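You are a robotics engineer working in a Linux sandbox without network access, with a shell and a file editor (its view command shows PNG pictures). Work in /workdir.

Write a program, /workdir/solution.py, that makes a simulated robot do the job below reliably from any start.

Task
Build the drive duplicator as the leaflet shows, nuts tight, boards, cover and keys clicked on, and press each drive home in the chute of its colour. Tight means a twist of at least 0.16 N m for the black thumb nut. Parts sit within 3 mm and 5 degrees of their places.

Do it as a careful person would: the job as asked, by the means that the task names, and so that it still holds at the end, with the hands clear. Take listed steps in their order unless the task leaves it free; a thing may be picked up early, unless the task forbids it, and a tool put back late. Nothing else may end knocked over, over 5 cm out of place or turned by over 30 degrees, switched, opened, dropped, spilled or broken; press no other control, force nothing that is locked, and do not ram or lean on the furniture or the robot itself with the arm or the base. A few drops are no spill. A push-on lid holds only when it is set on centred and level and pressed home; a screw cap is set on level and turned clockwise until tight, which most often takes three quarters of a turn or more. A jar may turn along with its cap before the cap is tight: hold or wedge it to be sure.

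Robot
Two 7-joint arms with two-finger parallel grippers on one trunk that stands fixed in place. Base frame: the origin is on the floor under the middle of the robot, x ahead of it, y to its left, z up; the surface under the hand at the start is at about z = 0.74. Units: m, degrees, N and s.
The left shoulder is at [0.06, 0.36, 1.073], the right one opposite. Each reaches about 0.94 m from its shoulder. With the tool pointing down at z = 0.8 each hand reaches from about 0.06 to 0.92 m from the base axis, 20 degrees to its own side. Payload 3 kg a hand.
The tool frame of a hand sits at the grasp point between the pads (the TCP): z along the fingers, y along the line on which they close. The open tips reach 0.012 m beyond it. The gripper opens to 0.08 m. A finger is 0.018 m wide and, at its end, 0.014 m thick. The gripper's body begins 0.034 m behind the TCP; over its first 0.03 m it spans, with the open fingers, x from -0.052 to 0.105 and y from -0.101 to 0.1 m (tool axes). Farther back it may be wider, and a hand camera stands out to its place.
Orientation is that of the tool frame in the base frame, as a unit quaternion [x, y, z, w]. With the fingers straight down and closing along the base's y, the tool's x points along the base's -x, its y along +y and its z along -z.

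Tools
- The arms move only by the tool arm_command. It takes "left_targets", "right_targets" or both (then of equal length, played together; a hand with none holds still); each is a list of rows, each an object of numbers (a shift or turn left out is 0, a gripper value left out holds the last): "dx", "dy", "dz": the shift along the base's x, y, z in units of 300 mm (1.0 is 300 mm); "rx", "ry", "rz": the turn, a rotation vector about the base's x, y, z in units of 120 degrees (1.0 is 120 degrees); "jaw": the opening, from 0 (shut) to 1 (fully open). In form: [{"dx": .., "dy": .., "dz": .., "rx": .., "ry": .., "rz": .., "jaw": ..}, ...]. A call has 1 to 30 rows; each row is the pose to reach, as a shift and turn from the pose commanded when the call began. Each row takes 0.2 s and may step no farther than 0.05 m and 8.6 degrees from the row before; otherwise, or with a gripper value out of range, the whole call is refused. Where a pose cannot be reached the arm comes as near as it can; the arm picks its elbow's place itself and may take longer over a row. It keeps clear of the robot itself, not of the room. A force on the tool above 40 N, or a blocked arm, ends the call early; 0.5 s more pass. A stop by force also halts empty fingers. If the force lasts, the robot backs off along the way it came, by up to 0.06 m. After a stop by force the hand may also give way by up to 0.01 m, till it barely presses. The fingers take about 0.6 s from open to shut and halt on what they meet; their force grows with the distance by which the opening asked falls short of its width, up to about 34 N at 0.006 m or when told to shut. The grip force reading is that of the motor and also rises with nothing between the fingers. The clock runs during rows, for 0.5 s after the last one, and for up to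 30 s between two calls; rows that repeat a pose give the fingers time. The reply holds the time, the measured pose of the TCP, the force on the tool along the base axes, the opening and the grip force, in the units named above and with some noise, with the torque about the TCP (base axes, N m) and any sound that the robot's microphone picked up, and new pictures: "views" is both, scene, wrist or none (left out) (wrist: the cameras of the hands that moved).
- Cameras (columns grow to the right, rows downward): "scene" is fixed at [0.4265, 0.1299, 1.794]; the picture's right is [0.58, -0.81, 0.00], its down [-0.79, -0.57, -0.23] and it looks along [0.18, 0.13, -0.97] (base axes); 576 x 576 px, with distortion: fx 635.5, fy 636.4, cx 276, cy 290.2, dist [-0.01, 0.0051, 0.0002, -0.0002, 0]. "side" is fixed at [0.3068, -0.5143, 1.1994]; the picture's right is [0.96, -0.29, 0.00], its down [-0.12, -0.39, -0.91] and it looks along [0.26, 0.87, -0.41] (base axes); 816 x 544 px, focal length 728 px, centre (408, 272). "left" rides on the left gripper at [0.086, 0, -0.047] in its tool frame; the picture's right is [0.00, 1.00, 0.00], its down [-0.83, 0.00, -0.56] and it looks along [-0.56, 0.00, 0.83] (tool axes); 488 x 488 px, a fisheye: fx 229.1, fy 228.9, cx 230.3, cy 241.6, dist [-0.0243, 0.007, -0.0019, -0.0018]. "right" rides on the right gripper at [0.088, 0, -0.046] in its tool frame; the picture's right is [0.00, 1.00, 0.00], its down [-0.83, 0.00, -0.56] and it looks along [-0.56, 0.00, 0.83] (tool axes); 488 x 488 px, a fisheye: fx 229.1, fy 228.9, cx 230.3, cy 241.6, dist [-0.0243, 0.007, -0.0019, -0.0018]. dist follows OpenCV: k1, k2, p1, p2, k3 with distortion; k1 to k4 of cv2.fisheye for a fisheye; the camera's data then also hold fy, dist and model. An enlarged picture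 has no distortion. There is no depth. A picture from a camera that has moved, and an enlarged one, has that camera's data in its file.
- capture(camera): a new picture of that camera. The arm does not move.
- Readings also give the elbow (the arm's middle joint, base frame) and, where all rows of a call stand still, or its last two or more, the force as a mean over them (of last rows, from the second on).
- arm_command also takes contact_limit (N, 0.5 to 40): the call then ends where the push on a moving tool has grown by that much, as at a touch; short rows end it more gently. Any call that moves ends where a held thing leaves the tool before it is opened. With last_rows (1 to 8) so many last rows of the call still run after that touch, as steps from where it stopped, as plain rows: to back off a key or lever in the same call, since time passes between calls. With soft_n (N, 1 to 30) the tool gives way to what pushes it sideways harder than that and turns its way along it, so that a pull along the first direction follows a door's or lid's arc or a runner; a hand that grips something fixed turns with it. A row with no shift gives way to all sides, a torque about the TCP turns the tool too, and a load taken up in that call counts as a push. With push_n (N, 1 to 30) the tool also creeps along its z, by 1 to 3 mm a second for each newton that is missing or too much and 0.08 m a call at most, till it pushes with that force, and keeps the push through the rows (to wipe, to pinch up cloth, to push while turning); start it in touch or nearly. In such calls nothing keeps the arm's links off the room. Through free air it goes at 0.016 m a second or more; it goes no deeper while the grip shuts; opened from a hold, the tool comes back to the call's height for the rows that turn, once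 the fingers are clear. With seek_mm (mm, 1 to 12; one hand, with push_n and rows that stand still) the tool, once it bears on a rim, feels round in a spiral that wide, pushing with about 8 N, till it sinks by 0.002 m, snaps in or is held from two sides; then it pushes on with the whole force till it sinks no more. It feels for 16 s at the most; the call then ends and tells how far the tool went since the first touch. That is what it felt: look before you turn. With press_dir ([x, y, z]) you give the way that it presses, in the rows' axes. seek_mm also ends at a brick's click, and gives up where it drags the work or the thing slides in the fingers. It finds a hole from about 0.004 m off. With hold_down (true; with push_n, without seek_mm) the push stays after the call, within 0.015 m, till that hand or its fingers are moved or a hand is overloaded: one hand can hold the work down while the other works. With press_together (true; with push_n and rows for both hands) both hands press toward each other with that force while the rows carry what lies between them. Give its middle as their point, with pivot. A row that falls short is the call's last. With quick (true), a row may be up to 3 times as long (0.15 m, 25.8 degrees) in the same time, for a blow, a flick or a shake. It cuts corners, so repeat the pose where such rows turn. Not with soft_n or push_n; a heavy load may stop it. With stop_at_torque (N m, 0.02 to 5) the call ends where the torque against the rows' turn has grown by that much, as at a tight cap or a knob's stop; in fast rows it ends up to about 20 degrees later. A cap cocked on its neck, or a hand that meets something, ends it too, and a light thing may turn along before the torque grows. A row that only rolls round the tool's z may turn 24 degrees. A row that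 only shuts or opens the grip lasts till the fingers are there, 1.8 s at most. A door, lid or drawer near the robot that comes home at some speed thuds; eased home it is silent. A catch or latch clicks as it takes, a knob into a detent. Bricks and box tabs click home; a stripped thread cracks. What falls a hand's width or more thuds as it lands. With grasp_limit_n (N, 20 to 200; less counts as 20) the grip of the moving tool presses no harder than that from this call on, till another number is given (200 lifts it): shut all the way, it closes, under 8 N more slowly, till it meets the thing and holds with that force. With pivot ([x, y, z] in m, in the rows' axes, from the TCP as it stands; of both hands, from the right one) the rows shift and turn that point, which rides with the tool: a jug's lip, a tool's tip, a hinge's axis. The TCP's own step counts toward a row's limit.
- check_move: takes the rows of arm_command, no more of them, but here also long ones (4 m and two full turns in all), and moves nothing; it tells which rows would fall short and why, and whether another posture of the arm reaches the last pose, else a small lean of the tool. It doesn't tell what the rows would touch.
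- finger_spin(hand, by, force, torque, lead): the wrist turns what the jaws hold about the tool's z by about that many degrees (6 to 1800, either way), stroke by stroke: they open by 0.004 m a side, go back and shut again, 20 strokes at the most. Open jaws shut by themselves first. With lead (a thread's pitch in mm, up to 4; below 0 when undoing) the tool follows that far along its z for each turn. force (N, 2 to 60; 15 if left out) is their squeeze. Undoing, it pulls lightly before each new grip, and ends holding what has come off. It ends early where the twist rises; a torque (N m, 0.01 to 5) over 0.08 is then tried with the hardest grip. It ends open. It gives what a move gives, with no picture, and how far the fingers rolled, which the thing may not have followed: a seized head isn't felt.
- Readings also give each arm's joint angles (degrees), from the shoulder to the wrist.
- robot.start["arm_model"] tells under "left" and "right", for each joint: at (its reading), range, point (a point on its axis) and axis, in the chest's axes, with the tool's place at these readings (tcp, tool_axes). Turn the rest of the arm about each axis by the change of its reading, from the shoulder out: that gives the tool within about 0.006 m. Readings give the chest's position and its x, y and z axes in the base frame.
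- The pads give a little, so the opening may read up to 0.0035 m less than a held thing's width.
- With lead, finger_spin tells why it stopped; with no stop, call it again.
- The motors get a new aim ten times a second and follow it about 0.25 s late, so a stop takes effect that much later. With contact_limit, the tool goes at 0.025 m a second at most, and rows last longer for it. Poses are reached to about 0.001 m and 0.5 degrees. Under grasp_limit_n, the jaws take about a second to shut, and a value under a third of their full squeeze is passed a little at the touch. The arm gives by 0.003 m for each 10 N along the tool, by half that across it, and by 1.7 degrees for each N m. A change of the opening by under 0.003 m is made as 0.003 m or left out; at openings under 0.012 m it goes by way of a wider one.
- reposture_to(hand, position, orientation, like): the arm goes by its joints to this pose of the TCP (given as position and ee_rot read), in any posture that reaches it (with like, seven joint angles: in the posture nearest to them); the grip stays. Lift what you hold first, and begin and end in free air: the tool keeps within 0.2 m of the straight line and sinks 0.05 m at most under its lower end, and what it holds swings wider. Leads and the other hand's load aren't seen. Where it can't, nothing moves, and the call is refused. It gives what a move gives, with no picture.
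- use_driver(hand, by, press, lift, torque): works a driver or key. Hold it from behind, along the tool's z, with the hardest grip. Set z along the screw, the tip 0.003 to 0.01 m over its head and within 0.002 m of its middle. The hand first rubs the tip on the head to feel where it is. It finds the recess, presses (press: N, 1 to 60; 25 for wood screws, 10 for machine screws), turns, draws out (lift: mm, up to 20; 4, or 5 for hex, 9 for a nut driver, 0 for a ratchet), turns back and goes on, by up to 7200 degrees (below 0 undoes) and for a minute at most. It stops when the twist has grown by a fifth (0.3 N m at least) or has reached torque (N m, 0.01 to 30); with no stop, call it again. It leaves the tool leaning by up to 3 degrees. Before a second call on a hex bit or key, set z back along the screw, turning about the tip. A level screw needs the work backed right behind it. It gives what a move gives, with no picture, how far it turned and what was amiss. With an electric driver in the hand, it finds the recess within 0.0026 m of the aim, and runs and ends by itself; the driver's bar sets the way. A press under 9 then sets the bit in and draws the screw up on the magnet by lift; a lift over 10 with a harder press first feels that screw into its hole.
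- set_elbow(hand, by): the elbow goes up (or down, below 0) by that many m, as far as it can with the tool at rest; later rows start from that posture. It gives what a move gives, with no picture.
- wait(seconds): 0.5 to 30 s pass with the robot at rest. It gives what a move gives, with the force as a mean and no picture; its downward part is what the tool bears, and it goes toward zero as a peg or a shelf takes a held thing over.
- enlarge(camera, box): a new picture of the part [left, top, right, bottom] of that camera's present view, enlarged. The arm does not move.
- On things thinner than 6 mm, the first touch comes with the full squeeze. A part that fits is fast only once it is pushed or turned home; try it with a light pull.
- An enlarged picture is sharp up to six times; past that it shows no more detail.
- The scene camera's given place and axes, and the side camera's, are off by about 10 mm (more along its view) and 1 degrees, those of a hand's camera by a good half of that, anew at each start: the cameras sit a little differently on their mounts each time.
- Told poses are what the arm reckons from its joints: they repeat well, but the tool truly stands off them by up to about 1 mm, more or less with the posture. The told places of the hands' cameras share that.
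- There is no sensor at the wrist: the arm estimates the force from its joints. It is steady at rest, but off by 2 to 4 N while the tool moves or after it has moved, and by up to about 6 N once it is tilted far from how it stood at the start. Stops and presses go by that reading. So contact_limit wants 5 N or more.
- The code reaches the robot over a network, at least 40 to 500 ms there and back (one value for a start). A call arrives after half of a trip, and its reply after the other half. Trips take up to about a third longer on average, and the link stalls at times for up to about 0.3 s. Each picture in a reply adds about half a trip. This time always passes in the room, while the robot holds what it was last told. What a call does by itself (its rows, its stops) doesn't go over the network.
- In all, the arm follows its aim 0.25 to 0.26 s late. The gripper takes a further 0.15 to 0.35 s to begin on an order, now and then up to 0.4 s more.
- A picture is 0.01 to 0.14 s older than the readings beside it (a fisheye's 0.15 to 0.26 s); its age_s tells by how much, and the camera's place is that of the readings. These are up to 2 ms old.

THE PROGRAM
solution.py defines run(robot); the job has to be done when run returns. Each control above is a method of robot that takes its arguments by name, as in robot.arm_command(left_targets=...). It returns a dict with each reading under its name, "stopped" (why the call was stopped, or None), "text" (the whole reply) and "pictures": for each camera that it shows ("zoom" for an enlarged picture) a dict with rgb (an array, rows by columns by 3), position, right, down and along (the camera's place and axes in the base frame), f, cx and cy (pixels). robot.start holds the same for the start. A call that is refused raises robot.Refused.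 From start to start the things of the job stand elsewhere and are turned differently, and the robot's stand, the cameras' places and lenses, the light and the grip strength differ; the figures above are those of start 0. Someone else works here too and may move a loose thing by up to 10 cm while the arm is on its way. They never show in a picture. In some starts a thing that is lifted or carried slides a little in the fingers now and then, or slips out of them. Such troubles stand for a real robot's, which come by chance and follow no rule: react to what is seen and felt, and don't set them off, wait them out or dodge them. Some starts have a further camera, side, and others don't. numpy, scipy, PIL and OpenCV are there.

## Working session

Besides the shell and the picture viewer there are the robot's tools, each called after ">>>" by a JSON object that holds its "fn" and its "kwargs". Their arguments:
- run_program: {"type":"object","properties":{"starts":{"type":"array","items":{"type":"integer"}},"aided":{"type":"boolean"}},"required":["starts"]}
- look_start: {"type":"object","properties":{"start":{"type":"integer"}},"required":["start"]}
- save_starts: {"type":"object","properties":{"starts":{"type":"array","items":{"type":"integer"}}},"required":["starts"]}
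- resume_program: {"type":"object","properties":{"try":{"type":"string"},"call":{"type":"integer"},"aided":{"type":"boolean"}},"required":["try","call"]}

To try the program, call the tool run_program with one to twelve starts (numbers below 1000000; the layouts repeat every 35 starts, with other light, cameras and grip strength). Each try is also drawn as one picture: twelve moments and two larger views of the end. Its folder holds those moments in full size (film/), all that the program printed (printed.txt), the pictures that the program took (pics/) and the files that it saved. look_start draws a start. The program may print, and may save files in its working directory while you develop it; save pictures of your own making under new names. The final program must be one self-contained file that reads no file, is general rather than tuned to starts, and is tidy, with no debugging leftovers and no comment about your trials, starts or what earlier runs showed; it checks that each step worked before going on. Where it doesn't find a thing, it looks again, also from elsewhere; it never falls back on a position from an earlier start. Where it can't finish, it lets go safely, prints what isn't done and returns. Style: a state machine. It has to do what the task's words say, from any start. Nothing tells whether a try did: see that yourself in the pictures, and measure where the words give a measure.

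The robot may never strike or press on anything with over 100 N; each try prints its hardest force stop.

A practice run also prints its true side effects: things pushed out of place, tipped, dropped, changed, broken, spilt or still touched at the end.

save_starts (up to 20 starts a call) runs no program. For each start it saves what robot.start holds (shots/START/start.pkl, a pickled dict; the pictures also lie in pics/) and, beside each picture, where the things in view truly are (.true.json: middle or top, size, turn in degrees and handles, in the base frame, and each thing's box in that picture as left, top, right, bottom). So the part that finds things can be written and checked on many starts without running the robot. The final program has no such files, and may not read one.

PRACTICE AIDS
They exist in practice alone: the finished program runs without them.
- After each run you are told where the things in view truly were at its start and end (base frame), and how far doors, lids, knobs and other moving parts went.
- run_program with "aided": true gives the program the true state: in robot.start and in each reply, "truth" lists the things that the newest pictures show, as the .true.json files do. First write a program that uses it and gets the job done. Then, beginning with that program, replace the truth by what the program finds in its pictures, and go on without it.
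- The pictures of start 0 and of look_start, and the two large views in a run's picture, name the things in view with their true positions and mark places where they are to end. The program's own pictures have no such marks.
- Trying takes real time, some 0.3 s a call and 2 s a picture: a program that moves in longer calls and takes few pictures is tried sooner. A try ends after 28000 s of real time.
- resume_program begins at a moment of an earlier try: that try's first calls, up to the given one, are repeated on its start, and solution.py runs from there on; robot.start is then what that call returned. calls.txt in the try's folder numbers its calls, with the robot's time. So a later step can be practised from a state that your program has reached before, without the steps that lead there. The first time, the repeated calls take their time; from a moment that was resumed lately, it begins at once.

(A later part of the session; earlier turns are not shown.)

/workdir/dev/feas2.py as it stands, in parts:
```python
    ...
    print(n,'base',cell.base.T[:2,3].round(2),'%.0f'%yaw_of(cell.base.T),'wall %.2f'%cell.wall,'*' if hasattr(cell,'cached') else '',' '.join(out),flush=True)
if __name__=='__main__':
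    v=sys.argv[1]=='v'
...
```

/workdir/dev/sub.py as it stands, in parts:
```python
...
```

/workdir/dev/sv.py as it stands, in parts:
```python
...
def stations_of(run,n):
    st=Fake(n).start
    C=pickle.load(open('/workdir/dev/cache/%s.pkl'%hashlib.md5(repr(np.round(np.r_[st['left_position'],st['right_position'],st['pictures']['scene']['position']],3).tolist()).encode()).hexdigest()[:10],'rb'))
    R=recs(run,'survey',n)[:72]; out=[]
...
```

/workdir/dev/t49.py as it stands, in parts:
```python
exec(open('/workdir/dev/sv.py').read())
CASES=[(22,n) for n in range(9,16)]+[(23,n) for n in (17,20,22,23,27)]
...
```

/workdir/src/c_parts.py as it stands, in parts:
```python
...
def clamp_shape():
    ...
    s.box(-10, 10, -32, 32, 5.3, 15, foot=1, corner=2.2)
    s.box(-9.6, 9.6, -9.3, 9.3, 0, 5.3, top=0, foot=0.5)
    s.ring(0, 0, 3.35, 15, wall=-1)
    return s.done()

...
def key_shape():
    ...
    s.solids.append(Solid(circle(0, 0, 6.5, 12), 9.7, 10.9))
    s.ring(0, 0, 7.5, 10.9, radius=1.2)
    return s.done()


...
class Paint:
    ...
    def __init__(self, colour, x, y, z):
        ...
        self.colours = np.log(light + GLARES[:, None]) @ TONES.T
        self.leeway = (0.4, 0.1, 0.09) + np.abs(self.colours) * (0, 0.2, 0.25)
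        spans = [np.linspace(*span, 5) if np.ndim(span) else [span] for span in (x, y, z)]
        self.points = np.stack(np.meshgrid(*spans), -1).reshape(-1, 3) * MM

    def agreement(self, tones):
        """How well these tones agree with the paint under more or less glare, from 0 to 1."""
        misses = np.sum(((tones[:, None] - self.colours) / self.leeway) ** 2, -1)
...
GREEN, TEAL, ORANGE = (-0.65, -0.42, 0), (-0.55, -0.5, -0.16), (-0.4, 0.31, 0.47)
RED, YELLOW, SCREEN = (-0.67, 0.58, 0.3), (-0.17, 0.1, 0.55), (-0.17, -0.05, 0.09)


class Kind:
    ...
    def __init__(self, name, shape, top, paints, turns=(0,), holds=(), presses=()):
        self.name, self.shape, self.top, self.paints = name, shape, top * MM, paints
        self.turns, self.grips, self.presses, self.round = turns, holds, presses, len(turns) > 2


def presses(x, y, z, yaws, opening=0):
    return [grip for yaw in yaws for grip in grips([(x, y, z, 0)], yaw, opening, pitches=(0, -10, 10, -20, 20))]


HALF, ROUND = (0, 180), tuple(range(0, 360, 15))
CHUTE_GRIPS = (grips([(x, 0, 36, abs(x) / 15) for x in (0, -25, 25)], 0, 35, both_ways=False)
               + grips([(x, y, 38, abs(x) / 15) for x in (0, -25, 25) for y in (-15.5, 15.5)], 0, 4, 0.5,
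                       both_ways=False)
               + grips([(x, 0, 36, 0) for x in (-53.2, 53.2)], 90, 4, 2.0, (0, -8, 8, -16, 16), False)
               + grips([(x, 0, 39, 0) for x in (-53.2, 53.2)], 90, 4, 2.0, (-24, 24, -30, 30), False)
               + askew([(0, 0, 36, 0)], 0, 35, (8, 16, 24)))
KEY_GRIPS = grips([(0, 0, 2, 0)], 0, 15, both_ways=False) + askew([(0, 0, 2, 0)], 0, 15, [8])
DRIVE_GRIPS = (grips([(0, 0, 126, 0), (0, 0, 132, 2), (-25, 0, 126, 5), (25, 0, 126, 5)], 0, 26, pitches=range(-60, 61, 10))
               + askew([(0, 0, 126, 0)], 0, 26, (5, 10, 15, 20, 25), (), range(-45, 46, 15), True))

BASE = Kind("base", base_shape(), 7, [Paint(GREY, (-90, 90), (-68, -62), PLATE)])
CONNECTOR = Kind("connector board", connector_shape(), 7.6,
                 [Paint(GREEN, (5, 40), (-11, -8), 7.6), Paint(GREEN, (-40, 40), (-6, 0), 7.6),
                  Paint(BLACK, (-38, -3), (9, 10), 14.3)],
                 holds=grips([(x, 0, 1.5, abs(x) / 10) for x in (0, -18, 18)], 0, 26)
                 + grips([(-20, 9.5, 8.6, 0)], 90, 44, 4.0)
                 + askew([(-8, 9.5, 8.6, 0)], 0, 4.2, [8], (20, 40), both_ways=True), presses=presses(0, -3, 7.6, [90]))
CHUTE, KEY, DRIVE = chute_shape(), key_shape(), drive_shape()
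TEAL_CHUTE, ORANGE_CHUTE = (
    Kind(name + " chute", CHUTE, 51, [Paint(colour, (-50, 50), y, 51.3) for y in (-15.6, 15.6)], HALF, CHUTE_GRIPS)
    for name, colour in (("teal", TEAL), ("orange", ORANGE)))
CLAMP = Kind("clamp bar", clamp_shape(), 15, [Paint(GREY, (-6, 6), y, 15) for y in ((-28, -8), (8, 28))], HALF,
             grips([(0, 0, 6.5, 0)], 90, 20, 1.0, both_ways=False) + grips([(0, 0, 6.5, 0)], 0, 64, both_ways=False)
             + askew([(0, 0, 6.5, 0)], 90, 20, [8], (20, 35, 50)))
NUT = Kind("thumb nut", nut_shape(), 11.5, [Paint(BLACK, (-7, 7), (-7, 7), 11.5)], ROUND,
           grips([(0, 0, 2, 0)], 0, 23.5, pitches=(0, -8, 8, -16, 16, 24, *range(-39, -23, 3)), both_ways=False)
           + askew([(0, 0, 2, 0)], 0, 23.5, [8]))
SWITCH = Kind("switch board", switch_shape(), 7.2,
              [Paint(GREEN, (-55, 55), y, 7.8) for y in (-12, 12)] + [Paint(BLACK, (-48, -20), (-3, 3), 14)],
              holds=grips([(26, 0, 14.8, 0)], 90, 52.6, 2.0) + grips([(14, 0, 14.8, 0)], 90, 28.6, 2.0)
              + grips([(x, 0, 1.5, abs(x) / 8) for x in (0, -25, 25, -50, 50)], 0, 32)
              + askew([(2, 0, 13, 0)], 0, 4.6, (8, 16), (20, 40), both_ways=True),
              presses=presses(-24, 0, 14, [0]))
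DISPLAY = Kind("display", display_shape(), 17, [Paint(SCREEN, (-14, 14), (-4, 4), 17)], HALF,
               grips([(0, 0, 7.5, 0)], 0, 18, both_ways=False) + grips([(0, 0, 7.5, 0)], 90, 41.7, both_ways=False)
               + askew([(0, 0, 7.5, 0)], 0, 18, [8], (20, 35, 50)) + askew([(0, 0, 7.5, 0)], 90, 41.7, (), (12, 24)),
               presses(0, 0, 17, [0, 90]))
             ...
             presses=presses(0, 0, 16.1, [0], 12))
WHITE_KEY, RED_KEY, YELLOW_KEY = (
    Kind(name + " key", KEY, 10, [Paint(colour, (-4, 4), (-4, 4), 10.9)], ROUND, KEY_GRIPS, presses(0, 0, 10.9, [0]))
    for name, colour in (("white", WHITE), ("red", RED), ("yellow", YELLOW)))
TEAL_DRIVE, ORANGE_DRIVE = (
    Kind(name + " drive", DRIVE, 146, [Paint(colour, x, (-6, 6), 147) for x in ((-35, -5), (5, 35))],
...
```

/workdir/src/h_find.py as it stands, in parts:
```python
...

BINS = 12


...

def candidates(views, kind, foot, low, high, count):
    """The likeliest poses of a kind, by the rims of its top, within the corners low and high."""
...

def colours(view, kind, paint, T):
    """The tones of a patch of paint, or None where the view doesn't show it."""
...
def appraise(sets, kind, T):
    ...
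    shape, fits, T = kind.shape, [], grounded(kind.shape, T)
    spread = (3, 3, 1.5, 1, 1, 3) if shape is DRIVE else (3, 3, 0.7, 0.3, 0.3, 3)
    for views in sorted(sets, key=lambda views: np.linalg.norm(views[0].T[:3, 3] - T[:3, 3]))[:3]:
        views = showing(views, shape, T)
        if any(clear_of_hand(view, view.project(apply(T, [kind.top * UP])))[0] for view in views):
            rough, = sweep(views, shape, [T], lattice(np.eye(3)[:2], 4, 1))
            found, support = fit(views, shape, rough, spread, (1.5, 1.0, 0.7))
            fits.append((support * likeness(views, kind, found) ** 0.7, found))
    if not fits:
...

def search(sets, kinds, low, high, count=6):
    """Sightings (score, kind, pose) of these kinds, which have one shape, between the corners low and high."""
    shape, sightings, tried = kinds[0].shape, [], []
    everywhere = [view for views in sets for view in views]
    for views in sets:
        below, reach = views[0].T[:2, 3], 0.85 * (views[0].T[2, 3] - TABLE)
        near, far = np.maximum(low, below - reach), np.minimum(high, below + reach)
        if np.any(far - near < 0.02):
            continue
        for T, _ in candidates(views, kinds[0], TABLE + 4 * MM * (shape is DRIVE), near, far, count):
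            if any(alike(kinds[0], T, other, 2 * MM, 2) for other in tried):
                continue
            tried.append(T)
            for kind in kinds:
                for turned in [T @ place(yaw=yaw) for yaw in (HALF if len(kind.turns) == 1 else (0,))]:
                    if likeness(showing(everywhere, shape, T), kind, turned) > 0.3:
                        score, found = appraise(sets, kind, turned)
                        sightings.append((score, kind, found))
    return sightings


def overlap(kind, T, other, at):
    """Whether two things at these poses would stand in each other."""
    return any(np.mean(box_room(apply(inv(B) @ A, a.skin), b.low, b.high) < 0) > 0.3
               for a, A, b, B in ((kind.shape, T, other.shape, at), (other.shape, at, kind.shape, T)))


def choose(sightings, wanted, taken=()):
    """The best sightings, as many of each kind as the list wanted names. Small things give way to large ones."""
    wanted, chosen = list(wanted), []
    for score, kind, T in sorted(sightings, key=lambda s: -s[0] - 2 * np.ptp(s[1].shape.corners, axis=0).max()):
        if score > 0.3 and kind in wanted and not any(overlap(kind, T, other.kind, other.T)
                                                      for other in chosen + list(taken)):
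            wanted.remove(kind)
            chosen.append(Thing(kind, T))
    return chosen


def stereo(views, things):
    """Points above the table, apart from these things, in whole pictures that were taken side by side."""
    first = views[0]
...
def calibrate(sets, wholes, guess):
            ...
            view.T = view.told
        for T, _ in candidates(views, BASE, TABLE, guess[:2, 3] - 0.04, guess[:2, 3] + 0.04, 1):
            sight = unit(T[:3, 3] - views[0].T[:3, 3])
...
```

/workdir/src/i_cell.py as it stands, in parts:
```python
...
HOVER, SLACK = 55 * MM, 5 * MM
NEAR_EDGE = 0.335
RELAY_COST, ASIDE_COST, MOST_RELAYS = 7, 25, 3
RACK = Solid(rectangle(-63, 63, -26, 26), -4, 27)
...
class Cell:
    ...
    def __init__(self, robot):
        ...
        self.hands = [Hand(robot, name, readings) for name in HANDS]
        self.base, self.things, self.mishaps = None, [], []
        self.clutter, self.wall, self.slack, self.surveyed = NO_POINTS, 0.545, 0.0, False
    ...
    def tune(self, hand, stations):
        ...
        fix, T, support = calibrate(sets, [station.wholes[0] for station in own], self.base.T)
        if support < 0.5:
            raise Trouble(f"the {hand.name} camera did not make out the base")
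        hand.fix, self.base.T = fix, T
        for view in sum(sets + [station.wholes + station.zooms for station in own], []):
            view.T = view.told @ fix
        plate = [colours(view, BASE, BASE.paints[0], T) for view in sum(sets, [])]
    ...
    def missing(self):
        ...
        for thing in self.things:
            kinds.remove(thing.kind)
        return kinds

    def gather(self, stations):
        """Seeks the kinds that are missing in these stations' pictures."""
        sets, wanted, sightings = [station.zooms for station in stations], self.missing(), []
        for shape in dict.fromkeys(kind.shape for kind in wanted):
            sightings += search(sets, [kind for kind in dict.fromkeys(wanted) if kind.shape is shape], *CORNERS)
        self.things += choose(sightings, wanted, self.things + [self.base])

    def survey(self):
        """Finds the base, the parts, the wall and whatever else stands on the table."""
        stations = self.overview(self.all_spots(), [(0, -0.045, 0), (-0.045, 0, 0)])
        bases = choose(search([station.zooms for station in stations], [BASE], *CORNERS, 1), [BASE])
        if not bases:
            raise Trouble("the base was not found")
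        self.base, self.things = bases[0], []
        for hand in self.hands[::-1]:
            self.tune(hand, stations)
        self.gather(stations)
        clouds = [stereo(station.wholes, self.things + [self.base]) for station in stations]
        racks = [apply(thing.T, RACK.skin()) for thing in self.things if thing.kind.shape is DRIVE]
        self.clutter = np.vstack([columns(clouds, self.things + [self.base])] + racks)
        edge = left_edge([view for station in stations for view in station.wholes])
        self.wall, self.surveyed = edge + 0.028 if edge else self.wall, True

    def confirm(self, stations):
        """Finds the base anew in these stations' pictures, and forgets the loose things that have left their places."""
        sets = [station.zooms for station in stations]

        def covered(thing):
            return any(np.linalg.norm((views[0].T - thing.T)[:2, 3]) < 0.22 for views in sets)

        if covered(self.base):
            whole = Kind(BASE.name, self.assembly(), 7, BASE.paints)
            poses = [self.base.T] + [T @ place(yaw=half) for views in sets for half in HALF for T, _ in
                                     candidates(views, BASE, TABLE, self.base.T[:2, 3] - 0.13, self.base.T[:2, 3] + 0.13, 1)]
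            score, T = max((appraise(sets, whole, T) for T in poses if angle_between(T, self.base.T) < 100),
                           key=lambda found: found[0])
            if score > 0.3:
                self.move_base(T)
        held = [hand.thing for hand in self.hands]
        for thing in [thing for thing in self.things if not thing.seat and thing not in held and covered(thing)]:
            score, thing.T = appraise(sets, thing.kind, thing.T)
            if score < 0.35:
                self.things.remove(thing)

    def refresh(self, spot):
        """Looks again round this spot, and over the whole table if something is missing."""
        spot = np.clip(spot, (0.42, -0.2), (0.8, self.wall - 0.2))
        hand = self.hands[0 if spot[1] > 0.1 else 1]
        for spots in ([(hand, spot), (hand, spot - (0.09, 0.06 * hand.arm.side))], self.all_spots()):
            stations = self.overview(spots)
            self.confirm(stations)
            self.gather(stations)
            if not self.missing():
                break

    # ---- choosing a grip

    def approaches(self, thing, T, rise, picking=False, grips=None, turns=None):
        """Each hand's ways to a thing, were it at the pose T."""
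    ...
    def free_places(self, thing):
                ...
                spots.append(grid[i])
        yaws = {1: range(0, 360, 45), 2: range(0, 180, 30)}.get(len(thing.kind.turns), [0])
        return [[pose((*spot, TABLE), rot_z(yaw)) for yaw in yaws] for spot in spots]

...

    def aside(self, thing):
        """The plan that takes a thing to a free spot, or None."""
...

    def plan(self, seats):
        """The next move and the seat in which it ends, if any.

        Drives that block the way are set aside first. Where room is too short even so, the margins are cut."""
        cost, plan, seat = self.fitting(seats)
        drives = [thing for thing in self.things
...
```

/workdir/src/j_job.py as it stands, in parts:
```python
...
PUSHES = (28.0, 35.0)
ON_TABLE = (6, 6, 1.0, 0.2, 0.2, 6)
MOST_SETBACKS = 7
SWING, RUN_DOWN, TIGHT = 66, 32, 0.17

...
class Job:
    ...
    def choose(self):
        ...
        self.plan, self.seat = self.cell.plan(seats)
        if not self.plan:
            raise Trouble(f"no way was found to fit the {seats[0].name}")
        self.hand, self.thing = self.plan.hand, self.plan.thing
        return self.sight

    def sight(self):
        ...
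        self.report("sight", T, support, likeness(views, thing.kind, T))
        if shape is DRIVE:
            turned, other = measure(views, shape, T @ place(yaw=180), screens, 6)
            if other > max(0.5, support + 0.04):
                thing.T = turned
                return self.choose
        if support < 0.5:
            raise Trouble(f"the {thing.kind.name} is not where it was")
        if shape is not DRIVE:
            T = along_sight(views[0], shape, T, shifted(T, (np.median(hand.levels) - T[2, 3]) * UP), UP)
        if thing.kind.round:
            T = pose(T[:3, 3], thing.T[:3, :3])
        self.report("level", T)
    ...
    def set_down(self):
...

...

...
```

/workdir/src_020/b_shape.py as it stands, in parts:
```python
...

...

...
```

View /workdir/v/a.png

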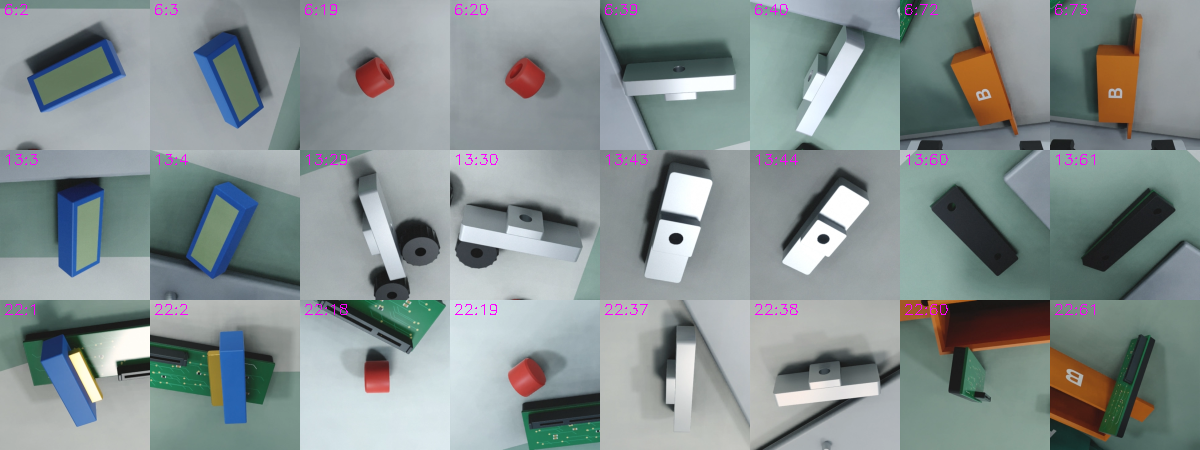

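```bash
cd /workdir && cp -r src src_024
python3 - <<'EOF'
exec(open('/workdir/dev/sub.py').read())
sub('c_parts','''        self.leeway = (0.4, 0.1, 0.09) + np.abs(self.colours) * (0, 0.2, 0.25)
''','''        self.leeway = (0.4 + 0.6 * math.hypot(*colour[1:]), 0.1, 0.09) + np.abs(self.colours) * (0, 0.2, 0.25)
''')
sub('c_parts','''    def agreement(self, tones):
''','''    def moved(self, T):
        other = copy.copy(self)
        other.points = apply(T, self.points)
        return other

    def agreement(self, tones):
''')
sub('c_parts','''RED, YELLOW, SCREEN = (-0.67, 0.58, 0.3), (-0.17, 0.1, 0.55), (-0.17, -0.05, 0.09)
''','''RED, YELLOW = (-0.67, 0.58, 0.3), (-0.17, 0.1, 0.55)
BLUE, SCREEN = (-0.7, -0.28, -0.35), (-0.17, -0.05, 0.09)
''')
sub('c_parts','''        self.turns, self.grips, self.presses, self.round = turns, holds, presses, len(turns) > 2

''','''        self.turns, self.grips, self.presses, self.round = turns, holds, presses, len(turns) > 2
        self.part, self.righted = self, np.eye(4)


def resting(shape, R):
    """The pose in which a shape that is turned by R touches the table, with its middle over the origin."""
    corners = np.vstack([solid.corners for solid in shape.solids]) @ R.T
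    return pose(-np.r_[(corners.min(0) + corners.max(0))[:2] / 2, corners[:, 2].min()], R)


class Lie(Kind):
    """A way in which a small part can lie after a fall: turned by yaw, then tilted about y.

    The fingers close along y, round the point `core` mm up the part's axis, and tilt it back by `back` degrees.
    From there it drops onto its next face."""

    def __init__(self, part, yaw, tilt, back, core, width, paints):
        T, after = (resting(part.shape, rot_y(angle) @ rot_z(yaw)) for angle in (tilt, tilt - back))
        shape, holds = Shape(), []
        shape.add(part.shape, T)
        shape.done().skin = apply(T, np.vstack([part.shape.skin, part.shape.point]))
        middles = np.array([apply(at, core * MM * UP) for at in (T, after)]) / MM
        for flip, later in ((0, back), (180, -back)):
            for pitch in range(-51, 34, 3):
                slants = np.radians([pitch, np.clip(pitch + later, -51, 51)])
                depth = min(5, *(middles[:, 2] - 1 - 9 * np.abs(np.sin(slants))) / np.cos(slants))
                tips = middles[0] + depth * tool_down(flip, pitch)[:, 2] - 8 * abs(math.sin(slants[0])) * UP
                holds += [Grip(*tips, flip, pitch, width, 5 - depth, 0, 0)] * int(depth > -1)
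        super().__init__(part.name, shape, shape.middle[2] / MM, [paint.moved(T) for paint in paints],
                         part.turns if tilt == 180 else (0,), holds)
        self.part, self.righted = part, after @ inv(T)

''')
sub('c_parts','''DISPLAY = Kind("display", display_shape(), 17, [Paint(SCREEN, (-14, 14), (-4, 4), 17)], HALF,
''','''DISPLAY = Kind("display", display_shape(), 17,
               [Paint(SCREEN, (-14, 14), (-4, 4), 17)] + [Paint(BLUE, (-16, 16), y, 17) for y in (-7.75, 7.75)], HALF,
''')
sub('c_parts','''    for name, colour in (("white", WHITE), ("red", RED), ("yellow", YELLOW)))
''','''    for name, colour in KEY_COLOURS.items())
''')
sub('c_parts','''WHITE_KEY, RED_KEY, YELLOW_KEY = (
''','''KEY_COLOURS = {"white": WHITE, "red": RED, "yellow": YELLOW}
WHITE_KEY, RED_KEY, YELLOW_KEY = KEYS = tuple(
''')
sub('c_parts','''    for name, colour in (("teal", TEAL), ("orange", ORANGE)))


class Seat:''','''    for name, colour in (("teal", TEAL), ("orange", ORANGE)))
LIES = [Lie(CLAMP, 0, 90, 66, 10, 64, [Paint(GREY, -10, y, (8, 12)) for y in ((-28, -5), (5, 28))]),
        Lie(CLAMP, 0, 180, 75, 10, 64, [Paint(GREY, (-6, 6), y, 5.3) for y in ((-28, -14), (14, 28))]),
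        Lie(NUT, 0, 90, 54, 5.7, 23.5, [Paint(BLACK, -11.7, (-3, 3), (3, 8))]),
        Lie(DISPLAY, 90, 38, 38, 11.6, 41.7, DISPLAY.paints[:1] + [Paint(BLUE, (-16, 16), 8.95, (9, 15))]),
        Lie(DISPLAY, 90, 90, 60, 11.6, 41.7, [Paint(BLUE, (-16, 16), 8.95, (9, 15))]),
        Lie(DISPLAY, 90, 180, 75, 11.6, 41.7, [Paint(BLUE, (-16, 16), y, 6.2) for y in (-7, 7)])]
for key, colour in zip(KEYS, KEY_COLOURS.values()):
    LIES += [Lie(key, 0, 90, 60, 5.4, 15, [Paint(colour, -7.5, (-2, 2), (3, 8))]),
             Lie(key, 0, 180, 69, 5.4, 15, [Paint(colour, (-2, 2), y, 0) for y in (-5.8, 5.8)])]


class Seat:''')
sub('c_parts','''    s.ring(0, 0, 7.5, 10.9, radius=1.2)
''','''    s.ring(0, 0, 7.5, 10.9, radius=1.2)
    s.ring(0, 0, 4.1, 0, face=-1, wall=-1, weight=2)
''')
sub('c_parts','''    s.box(-9.6, 9.6, -9.3, 9.3, 0, 5.3, top=0, foot=0.5)
''','''    s.box(-9.6, 9.6, -9.3, 9.3, 0, 5.3, top=0, foot=0.5)
    s.ring(0, 0, 3.35, 0, face=-1, wall=-1)
''')
between('h_find','def candidates(','def colours(','''def template(kind, yaw, eye):
    """The places and directions of a kind's edges in the level plane of its top, as seen from the direction eye.

    Of a part that stands upright, only the rims of its top count."""
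    shape, R = kind.shape, rot_z(yaw)
    index = np.flatnonzero((shape.a[:, 2] - shape.b[:, 2] > 0.9) & (np.abs(shape.point[:, 2] - kind.top) < 4 * MM))
    points = shape.point[index] + shape.b[index] * shape.radius[index, None]
    if kind in LIES:
        index, points = shape.visible(eye @ R)
    some = np.linspace(0, len(index) - 1, RIM_POINTS).astype(int)
    flat = np.column_stack([np.eye(2), -eye[:2] / eye[2]]) @ R
    x, y = flat @ shape.along[index[some]].T
    return (points[some] - kind.top * UP) @ flat.T, np.round(np.arctan2(x, -y) * BINS / np.pi).astype(int) % BINS


def candidates(views, kind, foot, low, high, count):
    """The likeliest poses of a kind within the corners low and high. For a lie, the views have to look one way."""
    eye, halves = (-views[0].T[:3, 2], 2) if kind in LIES else (UP, 1)
    radius = np.linalg.norm(template(kind, 0, eye)[0], axis=1).max()
    cell = 0.65 * MM + radius / 60
    yaws = [0] if kind.round else np.linspace(0, 180 * halves, halves * round(2 * radius / cell), endpoint=False)
    templates = [template(kind, yaw, eye) for yaw in yaws]
    edge = math.ceil(max(np.abs(points).max() for points, _ in templates) / cell) + 1
    low = np.asarray(low) - edge * cell
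    maps, seen = edge_maps(views, foot + kind.top, low, np.asarray(high) + edge * cell, cell)
    crowd = cv2.blur(maps.mean(0), (9, 9))
    for edges in maps:
        edges[:] = np.where(seen, cv2.GaussianBlur(edges, (0, 0), 0.7) - crowd, 0.15) / RIM_POINTS
    n, m = np.array(seen.shape) - 2 * edge
    best, turn = np.full((n, m), -1.0, np.float32), np.zeros((n, m))
    for yaw, (points, bins) in zip(yaws, templates):
        score = np.zeros((n, m), np.float32)
        for k, (i, j) in zip(bins, edge + np.round(points / cell).astype(int)):
            score += maps[k][i:i + n, j:j + m]
        turn[score > best] = yaw
        best = np.maximum(best, score)
    peaks = np.argwhere((best >= cv2.dilate(best, np.ones((9, 9), np.uint8))) & (best > 0.2))
    peaks = peaks[np.argsort(-best[tuple(peaks.T)])[:count]]
    return [pose((*(low + (p + edge) * cell), foot), rot_z(turn[tuple(p)])) for p in peaks]


''')
sub('h_find','BINS = 12\n','BINS, RIM_POINTS = 12, 56\n')
sub('h_find','for T, _ in candidates(views, BASE, TABLE, guess','for T in candidates(views, BASE, TABLE, guess')
sub('i_cell','for half in HALF for T, _ in\n','for half in HALF for T in\n')
between('h_find','def search(','def overlap(','''def search(sets, kinds, low, high, count=6):
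    """Sightings (score, kind, pose) of these kinds, which have one shape, between the corners low and high."""
    shape, sightings, tried = kinds[0].shape, [], []
    everywhere, lying = [view for views in sets for view in views], kinds[0] in LIES
    for views in [[view] for view in everywhere] if lying else sets:
        below, reach = views[0].T[:2, 3], 0.85 * (views[0].T[2, 3] - TABLE)
        ends = np.vstack([view.on_plane(view.size * np.array([(0, 0), (0, 1), (1, 0), (1, 1)]), TABLE) for view in views])
        near = np.max([low, below - reach, ends[:, :2].min(0)], 0)
        far = np.min([high, below + reach, ends[:, :2].max(0)], 0)
        if np.any(far - near < 0.02):
            continue
        for T in candidates(views, kinds[0], TABLE + 4 * MM * (shape is DRIVE), near, far, 2 if lying else count):
            if any(alike(kinds[0], T, other, 2 * MM, 2) for other in tried):
                continue
            tried.append(T)
            for kind in kinds:
                for turned in [T @ place(yaw=yaw) for yaw in (HALF if len(kind.turns) == 1 else (0,))]:
                    if likeness(showing(everywhere, shape, T), kind, turned) > 0.3:
                        score, found = appraise(sets, kind, turned)
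                        sightings.append((score, kind, found))
    return sightings


def label_lead(views, drive, others):
    """By how much the face that should bear a drive's label is lighter than its back, which is black."""
    lights = []
    for side in (-1, 1):
        own = np.array([(x, 13 * side, z) for x in (-42, -38, 38, 42) for z in range(90, 138, 4)]) * MM
        points, found = apply(drive.T, own), []
        for view in views:
            uv, eye = view.project(points), view.T[:3, 3]
            shown = clear_of_hand(view, uv) & (side * unit(apply(inv(drive.T), eye) - own)[:, 1] > 0.2)
            for other in others:
                shown &= ~other.kind.shape.hides(apply(inv(other.T), points), apply(inv(other.T), eye), 3 * MM)
            found += list((tones(sample(view.rgb, uv[None]))[0] - view.grey)[shown, 0])
        lights.append(np.median(found) if len(found) > 8 else -1.05)
    return lights[0] - lights[1]


''')
EOF
cat > dev/t51.py <<'EOF'
exec(open('/workdir/dev/sv.py').read())
def cache(n):
    st=Fake(n).start
    return pickle.load(open('/workdir/dev/cache/%s.pkl'%hashlib.md5(repr(np.round(np.r_[st['left_position'],st['right_position'],st['pictures']['scene']['position']],3).tolist()).encode()).hexdigest()[:10],'rb'))
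def sets_of(n,first,count=1):
    C=cache(n); R=[r for r in recs(24,'over',n) if r['n']>=first][:10*count]; out=[]
    for k in range(0,len(R),10):
        for r in R[k:k+10]: r['v'].grey=C['hands'][r['cam']=='right'][1]
        out.append([r['v'] for r in R[k+1:k+10]])
    return out
CASES=[(6,4,DISPLAY,(.475,.229),38),(6,21,RED_KEY,(.374,.013),90),(6,41,CLAMP,(.578,-.018),90),(13,5,DISPLAY,(.531,.123),38),(13,31,CLAMP,(.463,.189),90),(13,45,CLAMP,(.416,.319),180),(22,3,DISPLAY,(.5,-.023),90),(22,20,RED_KEY,(.461,-.077),90),(22,39,CLAMP,(.429,.266),90)]
def nm(k): return 'up' if k not in LIES else 'L%d'%[l for l in LIES if l.part is k.part].index(k)
if __name__=='__main__':
  for n,first,part,at,tilt in CASES:
    sets=sets_of(n,first); t0=time.time(); S=[]
    for k in [part]+[l for l in LIES if l.part is part]: S+=search(sets,[k],*CORNERS)
    S.sort(key=lambda s:-s[0]); good=[s for s in S if np.linalg.norm(s[2][:2,3]-at)<0.012]; bad=[s for s in S if not any(s is g for g in good)]
    print(n,part.name,tilt,'%.0fs'%(time.time()-t0),'|',*['%s %.2f y%.0f;'%(nm(k),s,yaw_of(T)) for s,k,T in good[:5]],'| else',*['%s %.2f %s;'%(nm(k),s,T[:2,3].round(2)) for s,k,T in bad[:3]],flush=True)
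EOF
OMP_NUM_THREADS=1 python3 dev/t51.py
```

```text
6 display 38 6s | L0 0.84 y30; up 0.34 y118; L1 0.33 y-150; L2 0.29 y31; L1 0.09 y30; | else up 0.25 [0.69 0.4 ]; L0 0.20 [0.67 0.42]; L0 0.18 [0.58 0.52];
6 red key 90 2s | L0 0.72 y87; L0 0.72 y-94; up 0.53 y-0; L1 0.14 y0; | else
6 clamp bar 90 5s | L0 0.54 y-16; L0 0.46 y164; L1 0.37 y-15; L1 0.31 y-20; | else L0 0.43 [ 0.56 -0.23]; L0 0.40 [ 0.63 -0.23]; L0 0.40 [0.87 0.  ];
13 display 38 7s | L0 0.46 y-91; L0 0.42 y-85; up 0.41 y-0; L0 0.35 y89; L2 0.25 y-90; | else L0 0.32 [0.86 0.33]; L0 0.32 [0.24 0.27]; L0 0.29 [0.24 0.26];
13 clamp bar 90 5s | L0 0.44 y-93; L0 0.44 y-93; up 0.35 y87; L0 0.26 y87; L0 0.26 y87; | else up 0.47 [0.67 0.45]; L0 0.38 [0.61 0.25]; L0 0.37 [0.63 0.25];
13 clamp bar 180 4s | L1 0.76 y77; up 0.52 y77; L0 0.37 y77; | else L0 0.50 [0.46 0.19]; L0 0.47 [0.46 0.18]; up 0.44 [0.67 0.46];
22 display 90 7s | L1 0.43 y93; L2 0.28 y-86; L0 0.15 y-83; L0 0.02 y93; | else L0 0.21 [0.61 0.24]; L0 0.21 [0.6  0.22]; L0 0.21 [0.6  0.22];
22 red key 90 3s | L0 0.61 y110; L0 0.59 y-70; up 0.43 y0; L1 0.19 y0; | else
22 clamp bar 90 5s | L0 0.57 y-112; L0 0.48 y68; L1 0.30 y-112; L0 0.17 y66; L0 0.13 y-115; | else up 0.80 [0.6  0.23]; L1 0.62 [0.6  0.23]; L1 0.41 [0.68 0.45];
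```

```bash
cd /workdir && cat > dev/t52.py <<'EOF'
exec(open('/workdir/dev/t51.py').read().split("if __name__")[0])
ims=[]
for n,first,part,at,tilt in CASES:
    sets=sets_of(n,first); S=[]
    for k in [l for l in LIES if l.part is part]: S+=search(sets,[k],np.subtract(at,0.03),np.add(at,0.03))
    S.sort(key=lambda s:-s[0]); s,k,T=S[0]; vs=showing(sets[0],k.shape,T)
    v=min(vs,key=lambda v:np.abs(v.project(T[None,:3,3])[0]-v.size/2).max())
    u=np.clip(v.project(T[None,:3,3])[0].astype(int),90,v.size-90)
    im=draw(v,[(k.shape,T)])[u[1]-90:u[1]+90,u[0]-90:u[0]+90]
    ims.append(lab(cv2.resize(im,(270,270),interpolation=cv2.INTER_NEAREST),'%s %.2f like %.2f'%(nm(k),s,likeness(vs,k,T))))
ims+=[ims[0]*0]
cv2.imwrite('v/a.png',np.vstack([np.hstack(ims[i:i+5]) for i in (0,5)]))
EOF
OMP_NUM_THREADS=1 python3 dev/t52.py
```

```text
(no output)
```

View /workdir/v/a.png

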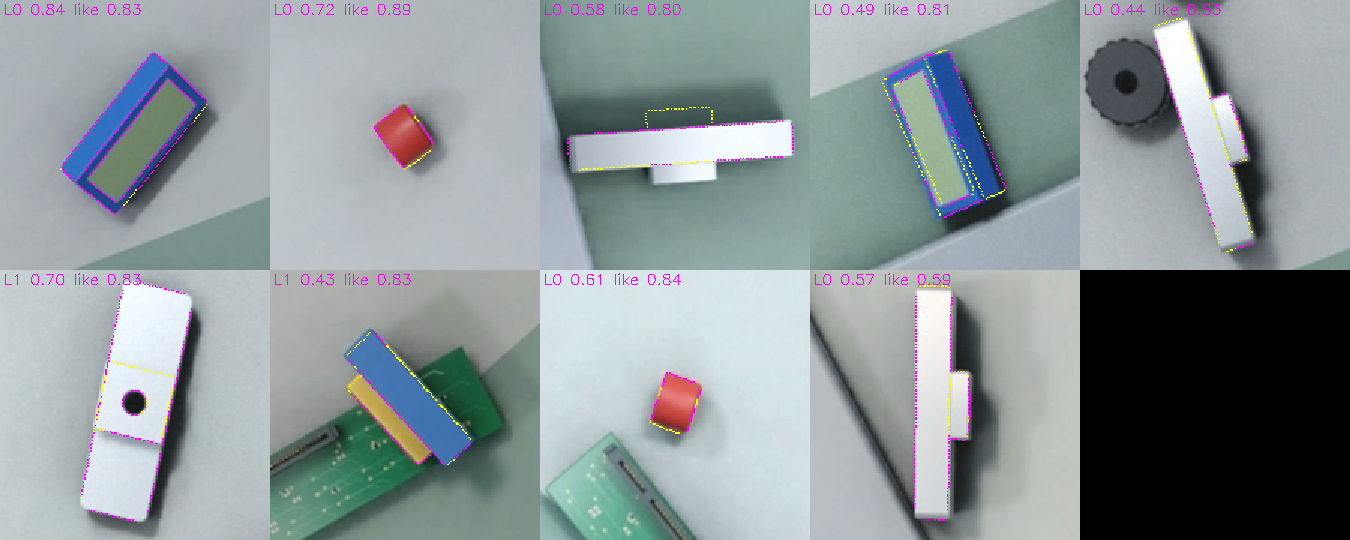

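```bash
cd /workdir && python3 - <<'EOF'
exec(open('/workdir/dev/sub.py').read())
between('c_parts','def resting(','class Lie(','''def resting(shape, R, core):
    """The pose in which a shape that is turned by R touches the table, with the point core over the origin."""
    corners = np.vstack([solid.corners for solid in shape.solids]) @ R.T
    return pose(-np.r_[(R @ core)[:2], corners[:, 2].min()], R)


''')
sub('c_parts','''resting(part.shape, rot_y(angle) @ rot_z(yaw)) for angle in (tilt, tilt - back))''','''resting(part.shape, rot_y(angle) @ rot_z(yaw), core * MM * UP) for angle in (tilt, tilt - back))''')
sub('h_find','''            rough, = sweep(views, shape, [T], lattice(np.eye(3)[:2], 4, 1))
            found, support = fit(views, shape, rough, spread, (1.5, 1.0, 0.7))
''','''            rough = sweep(views, shape, poses, lattice(np.eye(3)[:2], 4, 1), count=2)
            found, support = best_fit(views, shape, rough, spread, (1.5, 1.0, 0.7))
''')
sub('h_find','''    spread = (3, 3, 1.5, 1, 1, 3) if shape is DRIVE else (3, 3, 0.7, 0.3, 0.3, 3)
''','''    spread = (3, 3, 1.5, 1, 1, 3) if shape is DRIVE else (3, 3, 0.7, 0.3, 0.3, 3)
    poses = [T @ place(yaw=yaw) for yaw in (range(-6, 7, 2) if kind in LIES else [0])]
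''')
sub('h_find','''        if score > 0.3 and kind in wanted and not any(overlap(kind, T, other.kind, other.T)
                                                      for other in chosen + list(taken)):
            wanted.remove(kind)
''','''        if score > 0.3 and kind.part in wanted and not any(overlap(kind, T, other.kind, other.T)
                                                           for other in chosen + list(taken)):
            wanted.remove(kind.part)
''')
sub('h_find','''-s[0] - 2 * np.ptp(s[1].shape.corners, axis=0).max()):''','''-s[0] - 2 * np.ptp(s[1].part.shape.corners, axis=0).max()):''')
sub('i_cell','kinds.remove(thing.kind)\n','kinds.remove(thing.kind.part)\n')
between('i_cell','    def gather(','    def survey(','''    def gather(self, stations):
        """Seeks the parts that are missing in these stations' pictures. After the survey they may have fallen over."""
        sets, wanted, sightings = [station.zooms for station in stations], self.missing(), []
        kinds = list(dict.fromkeys(wanted)) + [lie for lie in LIES if lie.part in wanted and self.surveyed]
        for shape in dict.fromkeys(kind.shape for kind in kinds):
            sightings += search(sets, [kind for kind in kinds if kind.shape is shape], *CORNERS)
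        sightings = [(score, kind, T) for score, kind, T in sightings
                     if min(np.linalg.norm((hand.arm.shoulder - T[:3, 3])[:2]) for hand in self.hands) < REACH]
        known = len(self.things)
        for _ in range(3):
            for thing in choose(sightings, self.missing(), self.things + [self.base]):
                sightings = [found for found in sightings if np.linalg.norm(found[2][:2, 3] - thing.T[:2, 3]) > 0.01]
                if not self.surveyed or self.examine(thing):
                    self.things.append(thing)
        wholes = [station.wholes[0] for station in stations]
        for drive in [thing for thing in self.things[known:] if thing.kind.shape is DRIVE]:
            if label_lead(wholes, drive, [thing for thing in self.things if thing is not drive]) < 0:
                drive.T = drive.T @ place(yaw=180)

    def examine(self, thing):
        """Looks at a small part from close by and from several sides, to tell how it lies. Gives whether it is there."""
        part, spot, sets = thing.kind.part, thing.T[:3, 3], []
        lies = [lie for lie in LIES if lie.part is part]
        if not lies:
            return True
        hand, postures = max(((hand, self.viewpoints(hand, spot, 0.22, 0, 30)) for hand in self.hands if not hand.thing),
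                             key=lambda found: len(found[1]))
        postures.sort(key=lambda q: q[6])
        for q in postures[::max(1, (len(postures) - 1) // 2)][:3]:
            self.travel(hand, q)
            hand.settle()
            sets.append(hand.look(apply(thing.T, thing.kind.shape.corners), 25 * MM))
        if not sets:
            return True
        sightings = [found for kind in [part] + lies for found in search(sets, [kind], spot[:2] - 0.02, spot[:2] + 0.02, 2)]
        score, thing.kind, thing.T = max(sightings + [(0, thing.kind, thing.T)], key=lambda found: found[0])
        return score > 0.42

    def forget(self, things):
        """Takes those of these things that lie loose off the map, to be sought anew."""
        held = [hand.thing for hand in self.hands]
        self.things = [thing for thing in self.things if thing not in things or thing.seat or thing in held]

''')
between('i_cell','        held = [hand.thing for hand in self.hands]\n        for thing in [thing for thing','    # ---- choosing a grip','''        held = [hand.thing for hand in self.hands]
        for thing in [thing for thing in self.things if not thing.seat and thing not in held and covered(thing)]:
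            score, thing.T = appraise(sets, thing.kind, thing.T)
            if score < 0.35:
                self.forget([thing])

    def refresh(self, spot):
        """Looks again round this spot, and over the whole table if something is missing; each time from new places."""
        self.refreshes += 1
        aside = (rot_z(137 * self.refreshes) @ (0.04, 0, 0))[:2]
        spot = np.clip(spot, (0.42, -0.2), (0.8, self.wall - 0.2))
        hand, stations = self.hands[0 if spot[1] > 0.1 else 1], []
        for spots in ([(hand, spot), (hand, spot - (0.09, 0.06 * hand.arm.side))], self.all_spots()):
            stations += self.overview([(hand, aside + spot) for hand, spot in spots])
            self.confirm(stations)
            self.gather(stations)
            if not self.missing():
                break

''')
sub('i_cell','self.base, self.things, self.mishaps = None, [], []','self.base, self.things, self.mishaps, self.refreshes = None, [], [], 0')
sub('i_cell','NEAR_EDGE = 0.335\n','NEAR_EDGE, REACH = 0.335, 0.925\n')
sub('i_cell','''        yaws = {1: range(0, 360, 45), 2: range(0, 180, 30)}.get(len(thing.kind.turns), [0])
''','''        yaws = {1: range(0, 360, 45), 2: range(0, 180, 30)}.get(1 if thing.kind in LIES else len(thing.kind.turns), [0])
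''')
between('i_cell','    def aside(','    def plan(','''    def aside(self, thing, tilt=np.eye(4)):
        """The plan that takes a thing to a free spot and sets it down with this tilt, or None."""
        picks = self.approaches(thing, thing.T, HOVER, True)
        for places in self.free_places(thing):
            puts = [Approach(hand, thing.kind.grips, [T @ tilt for T in places], self.obstacles(thing), 20 * MM, False, [])
                    for hand in self.hands]
            plan = cheapest(thing, picks, puts)
            if plan:
                return plan
        return None

''')
sub('i_cell','''        Drives that block the way are set aside first. Where room is too short even so, the margins are cut."""
''','''        Parts that have fallen over are righted, and drives that block the way are set aside, first.
        Where room is too short even so, the margins are cut."""
        for thing in self.things:
            if thing.kind in LIES and any(thing.kind.part is seat.kind for seat in seats):
                plan = self.aside(thing, thing.kind.righted) or self.aside(thing)
                if plan:
                    return plan, None
''')
# job
sub('j_job','MOST_SETBACKS = 7\n','MOST_SETBACKS = 10\n')
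sub('j_job','''        if not self.plan:
            raise Trouble(f"no way was found to fit the {seats[0].name}")
''','''        if not self.plan:
            self.cell.forget([thing for thing in self.cell.things if any(thing.kind.part is seat.kind for seat in seats)])
            raise Trouble(f"no way was found to fit the {seats[0].name}")
''')
sub('j_job','''        if shape is DRIVE:
            turned, other = measure(views, shape, T @ place(yaw=180), screens, 6)
            if other > max(0.5, support + 0.04):
                thing.T = turned
                return self.choose
        if support < 0.5:
            raise Trouble(f"the {thing.kind.name} is not where it was")
''','''        if support < 0.5:
            T, support = fit(views, shape, T, LEANING, (3, 2, 1, 0.5, 0.4), screens)
            if support < 0.6:
                raise Trouble(f"the {thing.kind.name} is not where it was")
''')
sub('j_job','ON_TABLE = (6, 6, 1.0, 0.2, 0.2, 6)\n','ON_TABLE, LEANING = (6, 6, 1.0, 0.2, 0.2, 6), (6, 6, 2, 6, 6, 6)\n')
sub('j_job','''        if thing.kind.round:
            T = pose(T[:3, 3], thing.T[:3, :3])
''','''        if thing.kind.round:
            T = pose(T[:3, 3], thing.T[:3, :3])
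''')
sub('j_job','''        self.release(10 * MM)
        return self.choose
''','''        self.release(10 * MM)
        if self.thing.kind in LIES:
            raise Trouble(f"the {self.thing.kind.name} had fallen over")
        return self.choose
''')
sub('j_job','''        cell.refresh((self.hand.pose if self.hand else cell.base.T)[:2, 3])
''','''        cell.forget([self.thing])
        cell.refresh((self.hand.pose if self.hand else cell.base.T)[:2, 3])
''')
EOF
grep -n "def forget" -A5 src/i_cell.py | head -3; OMP_NUM_THREADS=1 python3 dev/t51.py; cat > dev/t53.py <<'EOF'
exec(open('/workdir/dev/t51.py').read().split("if __name__")[0])
for n,first,part,at,tilt in CASES:
    C=cache(n); R=[r for r in recs(24,'close',n) if first-3<r['n']<first]
    for r in R: r['v'].grey=C['hands'][r['cam']=='right'][1]
    sets=[[r['v']] for r in R]; t0=time.time()
    S=[f for k in [part]+[l for l in LIES if l.part is part] for f in search(sets,[k],np.subtract(at,0.02),np.add(at,0.02),2)]
    S.sort(key=lambda s:-s[0]); print(n,part.name,tilt,'%.0fs'%(time.time()-t0),'|',*['%s %.2f y%.0f;'%(nm(k),s,yaw_of(T)) for s,k,T in S[:7]])
EOF
OMP_NUM_THREADS=1 python3 dev/t53.py
```

```text
196:    def forget(self, things):
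197-        """Takes those of these things that lie loose off the map, to be sought anew."""
198-        held = [hand.thing for hand in self.hands]
6 display 38 6s | L0 0.83 y30; up 0.34 y118; L2 0.30 y28; | else up 0.25 [0.69 0.4 ]; L0 0.20 [0.67 0.42]; L0 0.20 [0.68 0.53];
6 red key 90 2s | L0 0.73 y85; L0 0.71 y-94; up 0.53 y-0; L1 0.23 y4; | else
6 clamp bar 90 7s | L0 0.65 y-15; L0 0.46 y164; L1 0.39 y-16; L1 0.37 y-15; | else L0 0.46 [0.44 0.07]; L0 0.46 [ 0.57 -0.23]; L0 0.46 [0.91 0.03];
13 display 38 7s | L0 0.70 y-91; L0 0.46 y-90; L1 0.43 y-90; up 0.41 y-0; L0 0.39 y90; | else L0 0.33 [0.86 0.33]; L0 0.32 [0.24 0.27]; L0 0.29 [0.24 0.26];
13 clamp bar 90 6s | L0 0.45 y-93; L0 0.43 y87; up 0.35 y87; | else up 0.47 [0.67 0.45]; L1 0.46 [0.68 0.45]; L0 0.43 [0.61 0.25];
13 clamp bar 180 5s | L1 0.76 y77; up 0.52 y77; | else L1 0.46 [0.68 0.46]; up 0.44 [0.67 0.46]; up 0.40 [0.69 0.46];
22 display 90 7s | L1 0.53 y-87; L1 0.45 y93; L2 0.28 y-86; L0 0.18 y-87; L0 0.04 y95; | else L0 0.21 [0.61 0.24]; L0 0.21 [0.6  0.22]; L0 0.21 [0.6  0.22];
22 red key 90 3s | L0 0.61 y110; L0 0.59 y-70; up 0.43 y0; L1 0.21 y6; | else
22 clamp bar 90 7s | L0 0.57 y-112; L0 0.48 y68; L1 0.30 y-112; L0 0.22 y70; L0 0.15 y-110; | else up 0.80 [0.6  0.23]; L1 0.62 [0.6  0.23]; L0 0.43 [0.4  0.46];
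6 display 38 2s | L0 0.84 y30; up 0.37 y118; up 0.35 y122; L0 0.31 y30; L2 0.30 y30; L2 0.29 y31; L0 0.27 y30;
6 red key 90 1s | L0 0.90 y-94; L0 0.90 y-94; L0 0.87 y85; L0 0.87 y85; up 0.50 y0; up 0.40 y0; L1 0.33 y4;
6 clamp bar 90 1s | L0 0.80 y-16; L0 0.65 y164; L1 0.40 y164; up 0.38 y164; up 0.36 y164; up 0.33 y167; L1 0.30 y164;
13 display 38 1s | L0 0.82 y-90; L0 0.82 y-90; up 0.37 y4; up 0.35 y177; up 0.34 y177; L2 0.34 y-91; L2 0.33 y-91;
13 clamp bar 90 2s | L0 0.78 y-94; L0 0.78 y-94; L0 0.72 y86; L0 0.72 y86; L0 0.55 y-94; L0 0.53 y86; up 0.48 y86;
13 clamp bar 180 1s | L1 0.74 y77; up 0.58 y77; L0 0.49 y-101; L0 0.48 y78; L0 0.47 y-102; L0 0.45 y77; up 0.36 y75;
22 display 90 2s | L1 0.56 y93; L1 0.55 y93; L1 0.52 y93; L1 0.42 y-87; L1 0.42 y-87; L1 0.41 y-89; L2 0.24 y93;
22 red key 90 1s | L0 0.90 y111; L0 0.89 y112; L0 0.74 y-69; L0 0.74 y-71; L0 0.67 y113; L0 0.47 y-76; up 0.39 y-0;
22 clamp bar 90 1s | L0 0.62 y-112; L0 0.62 y-112; L0 0.55 y68; L0 0.53 y68; L0 0.46 y-112; L0 0.43 y68; up 0.39 y68;
```

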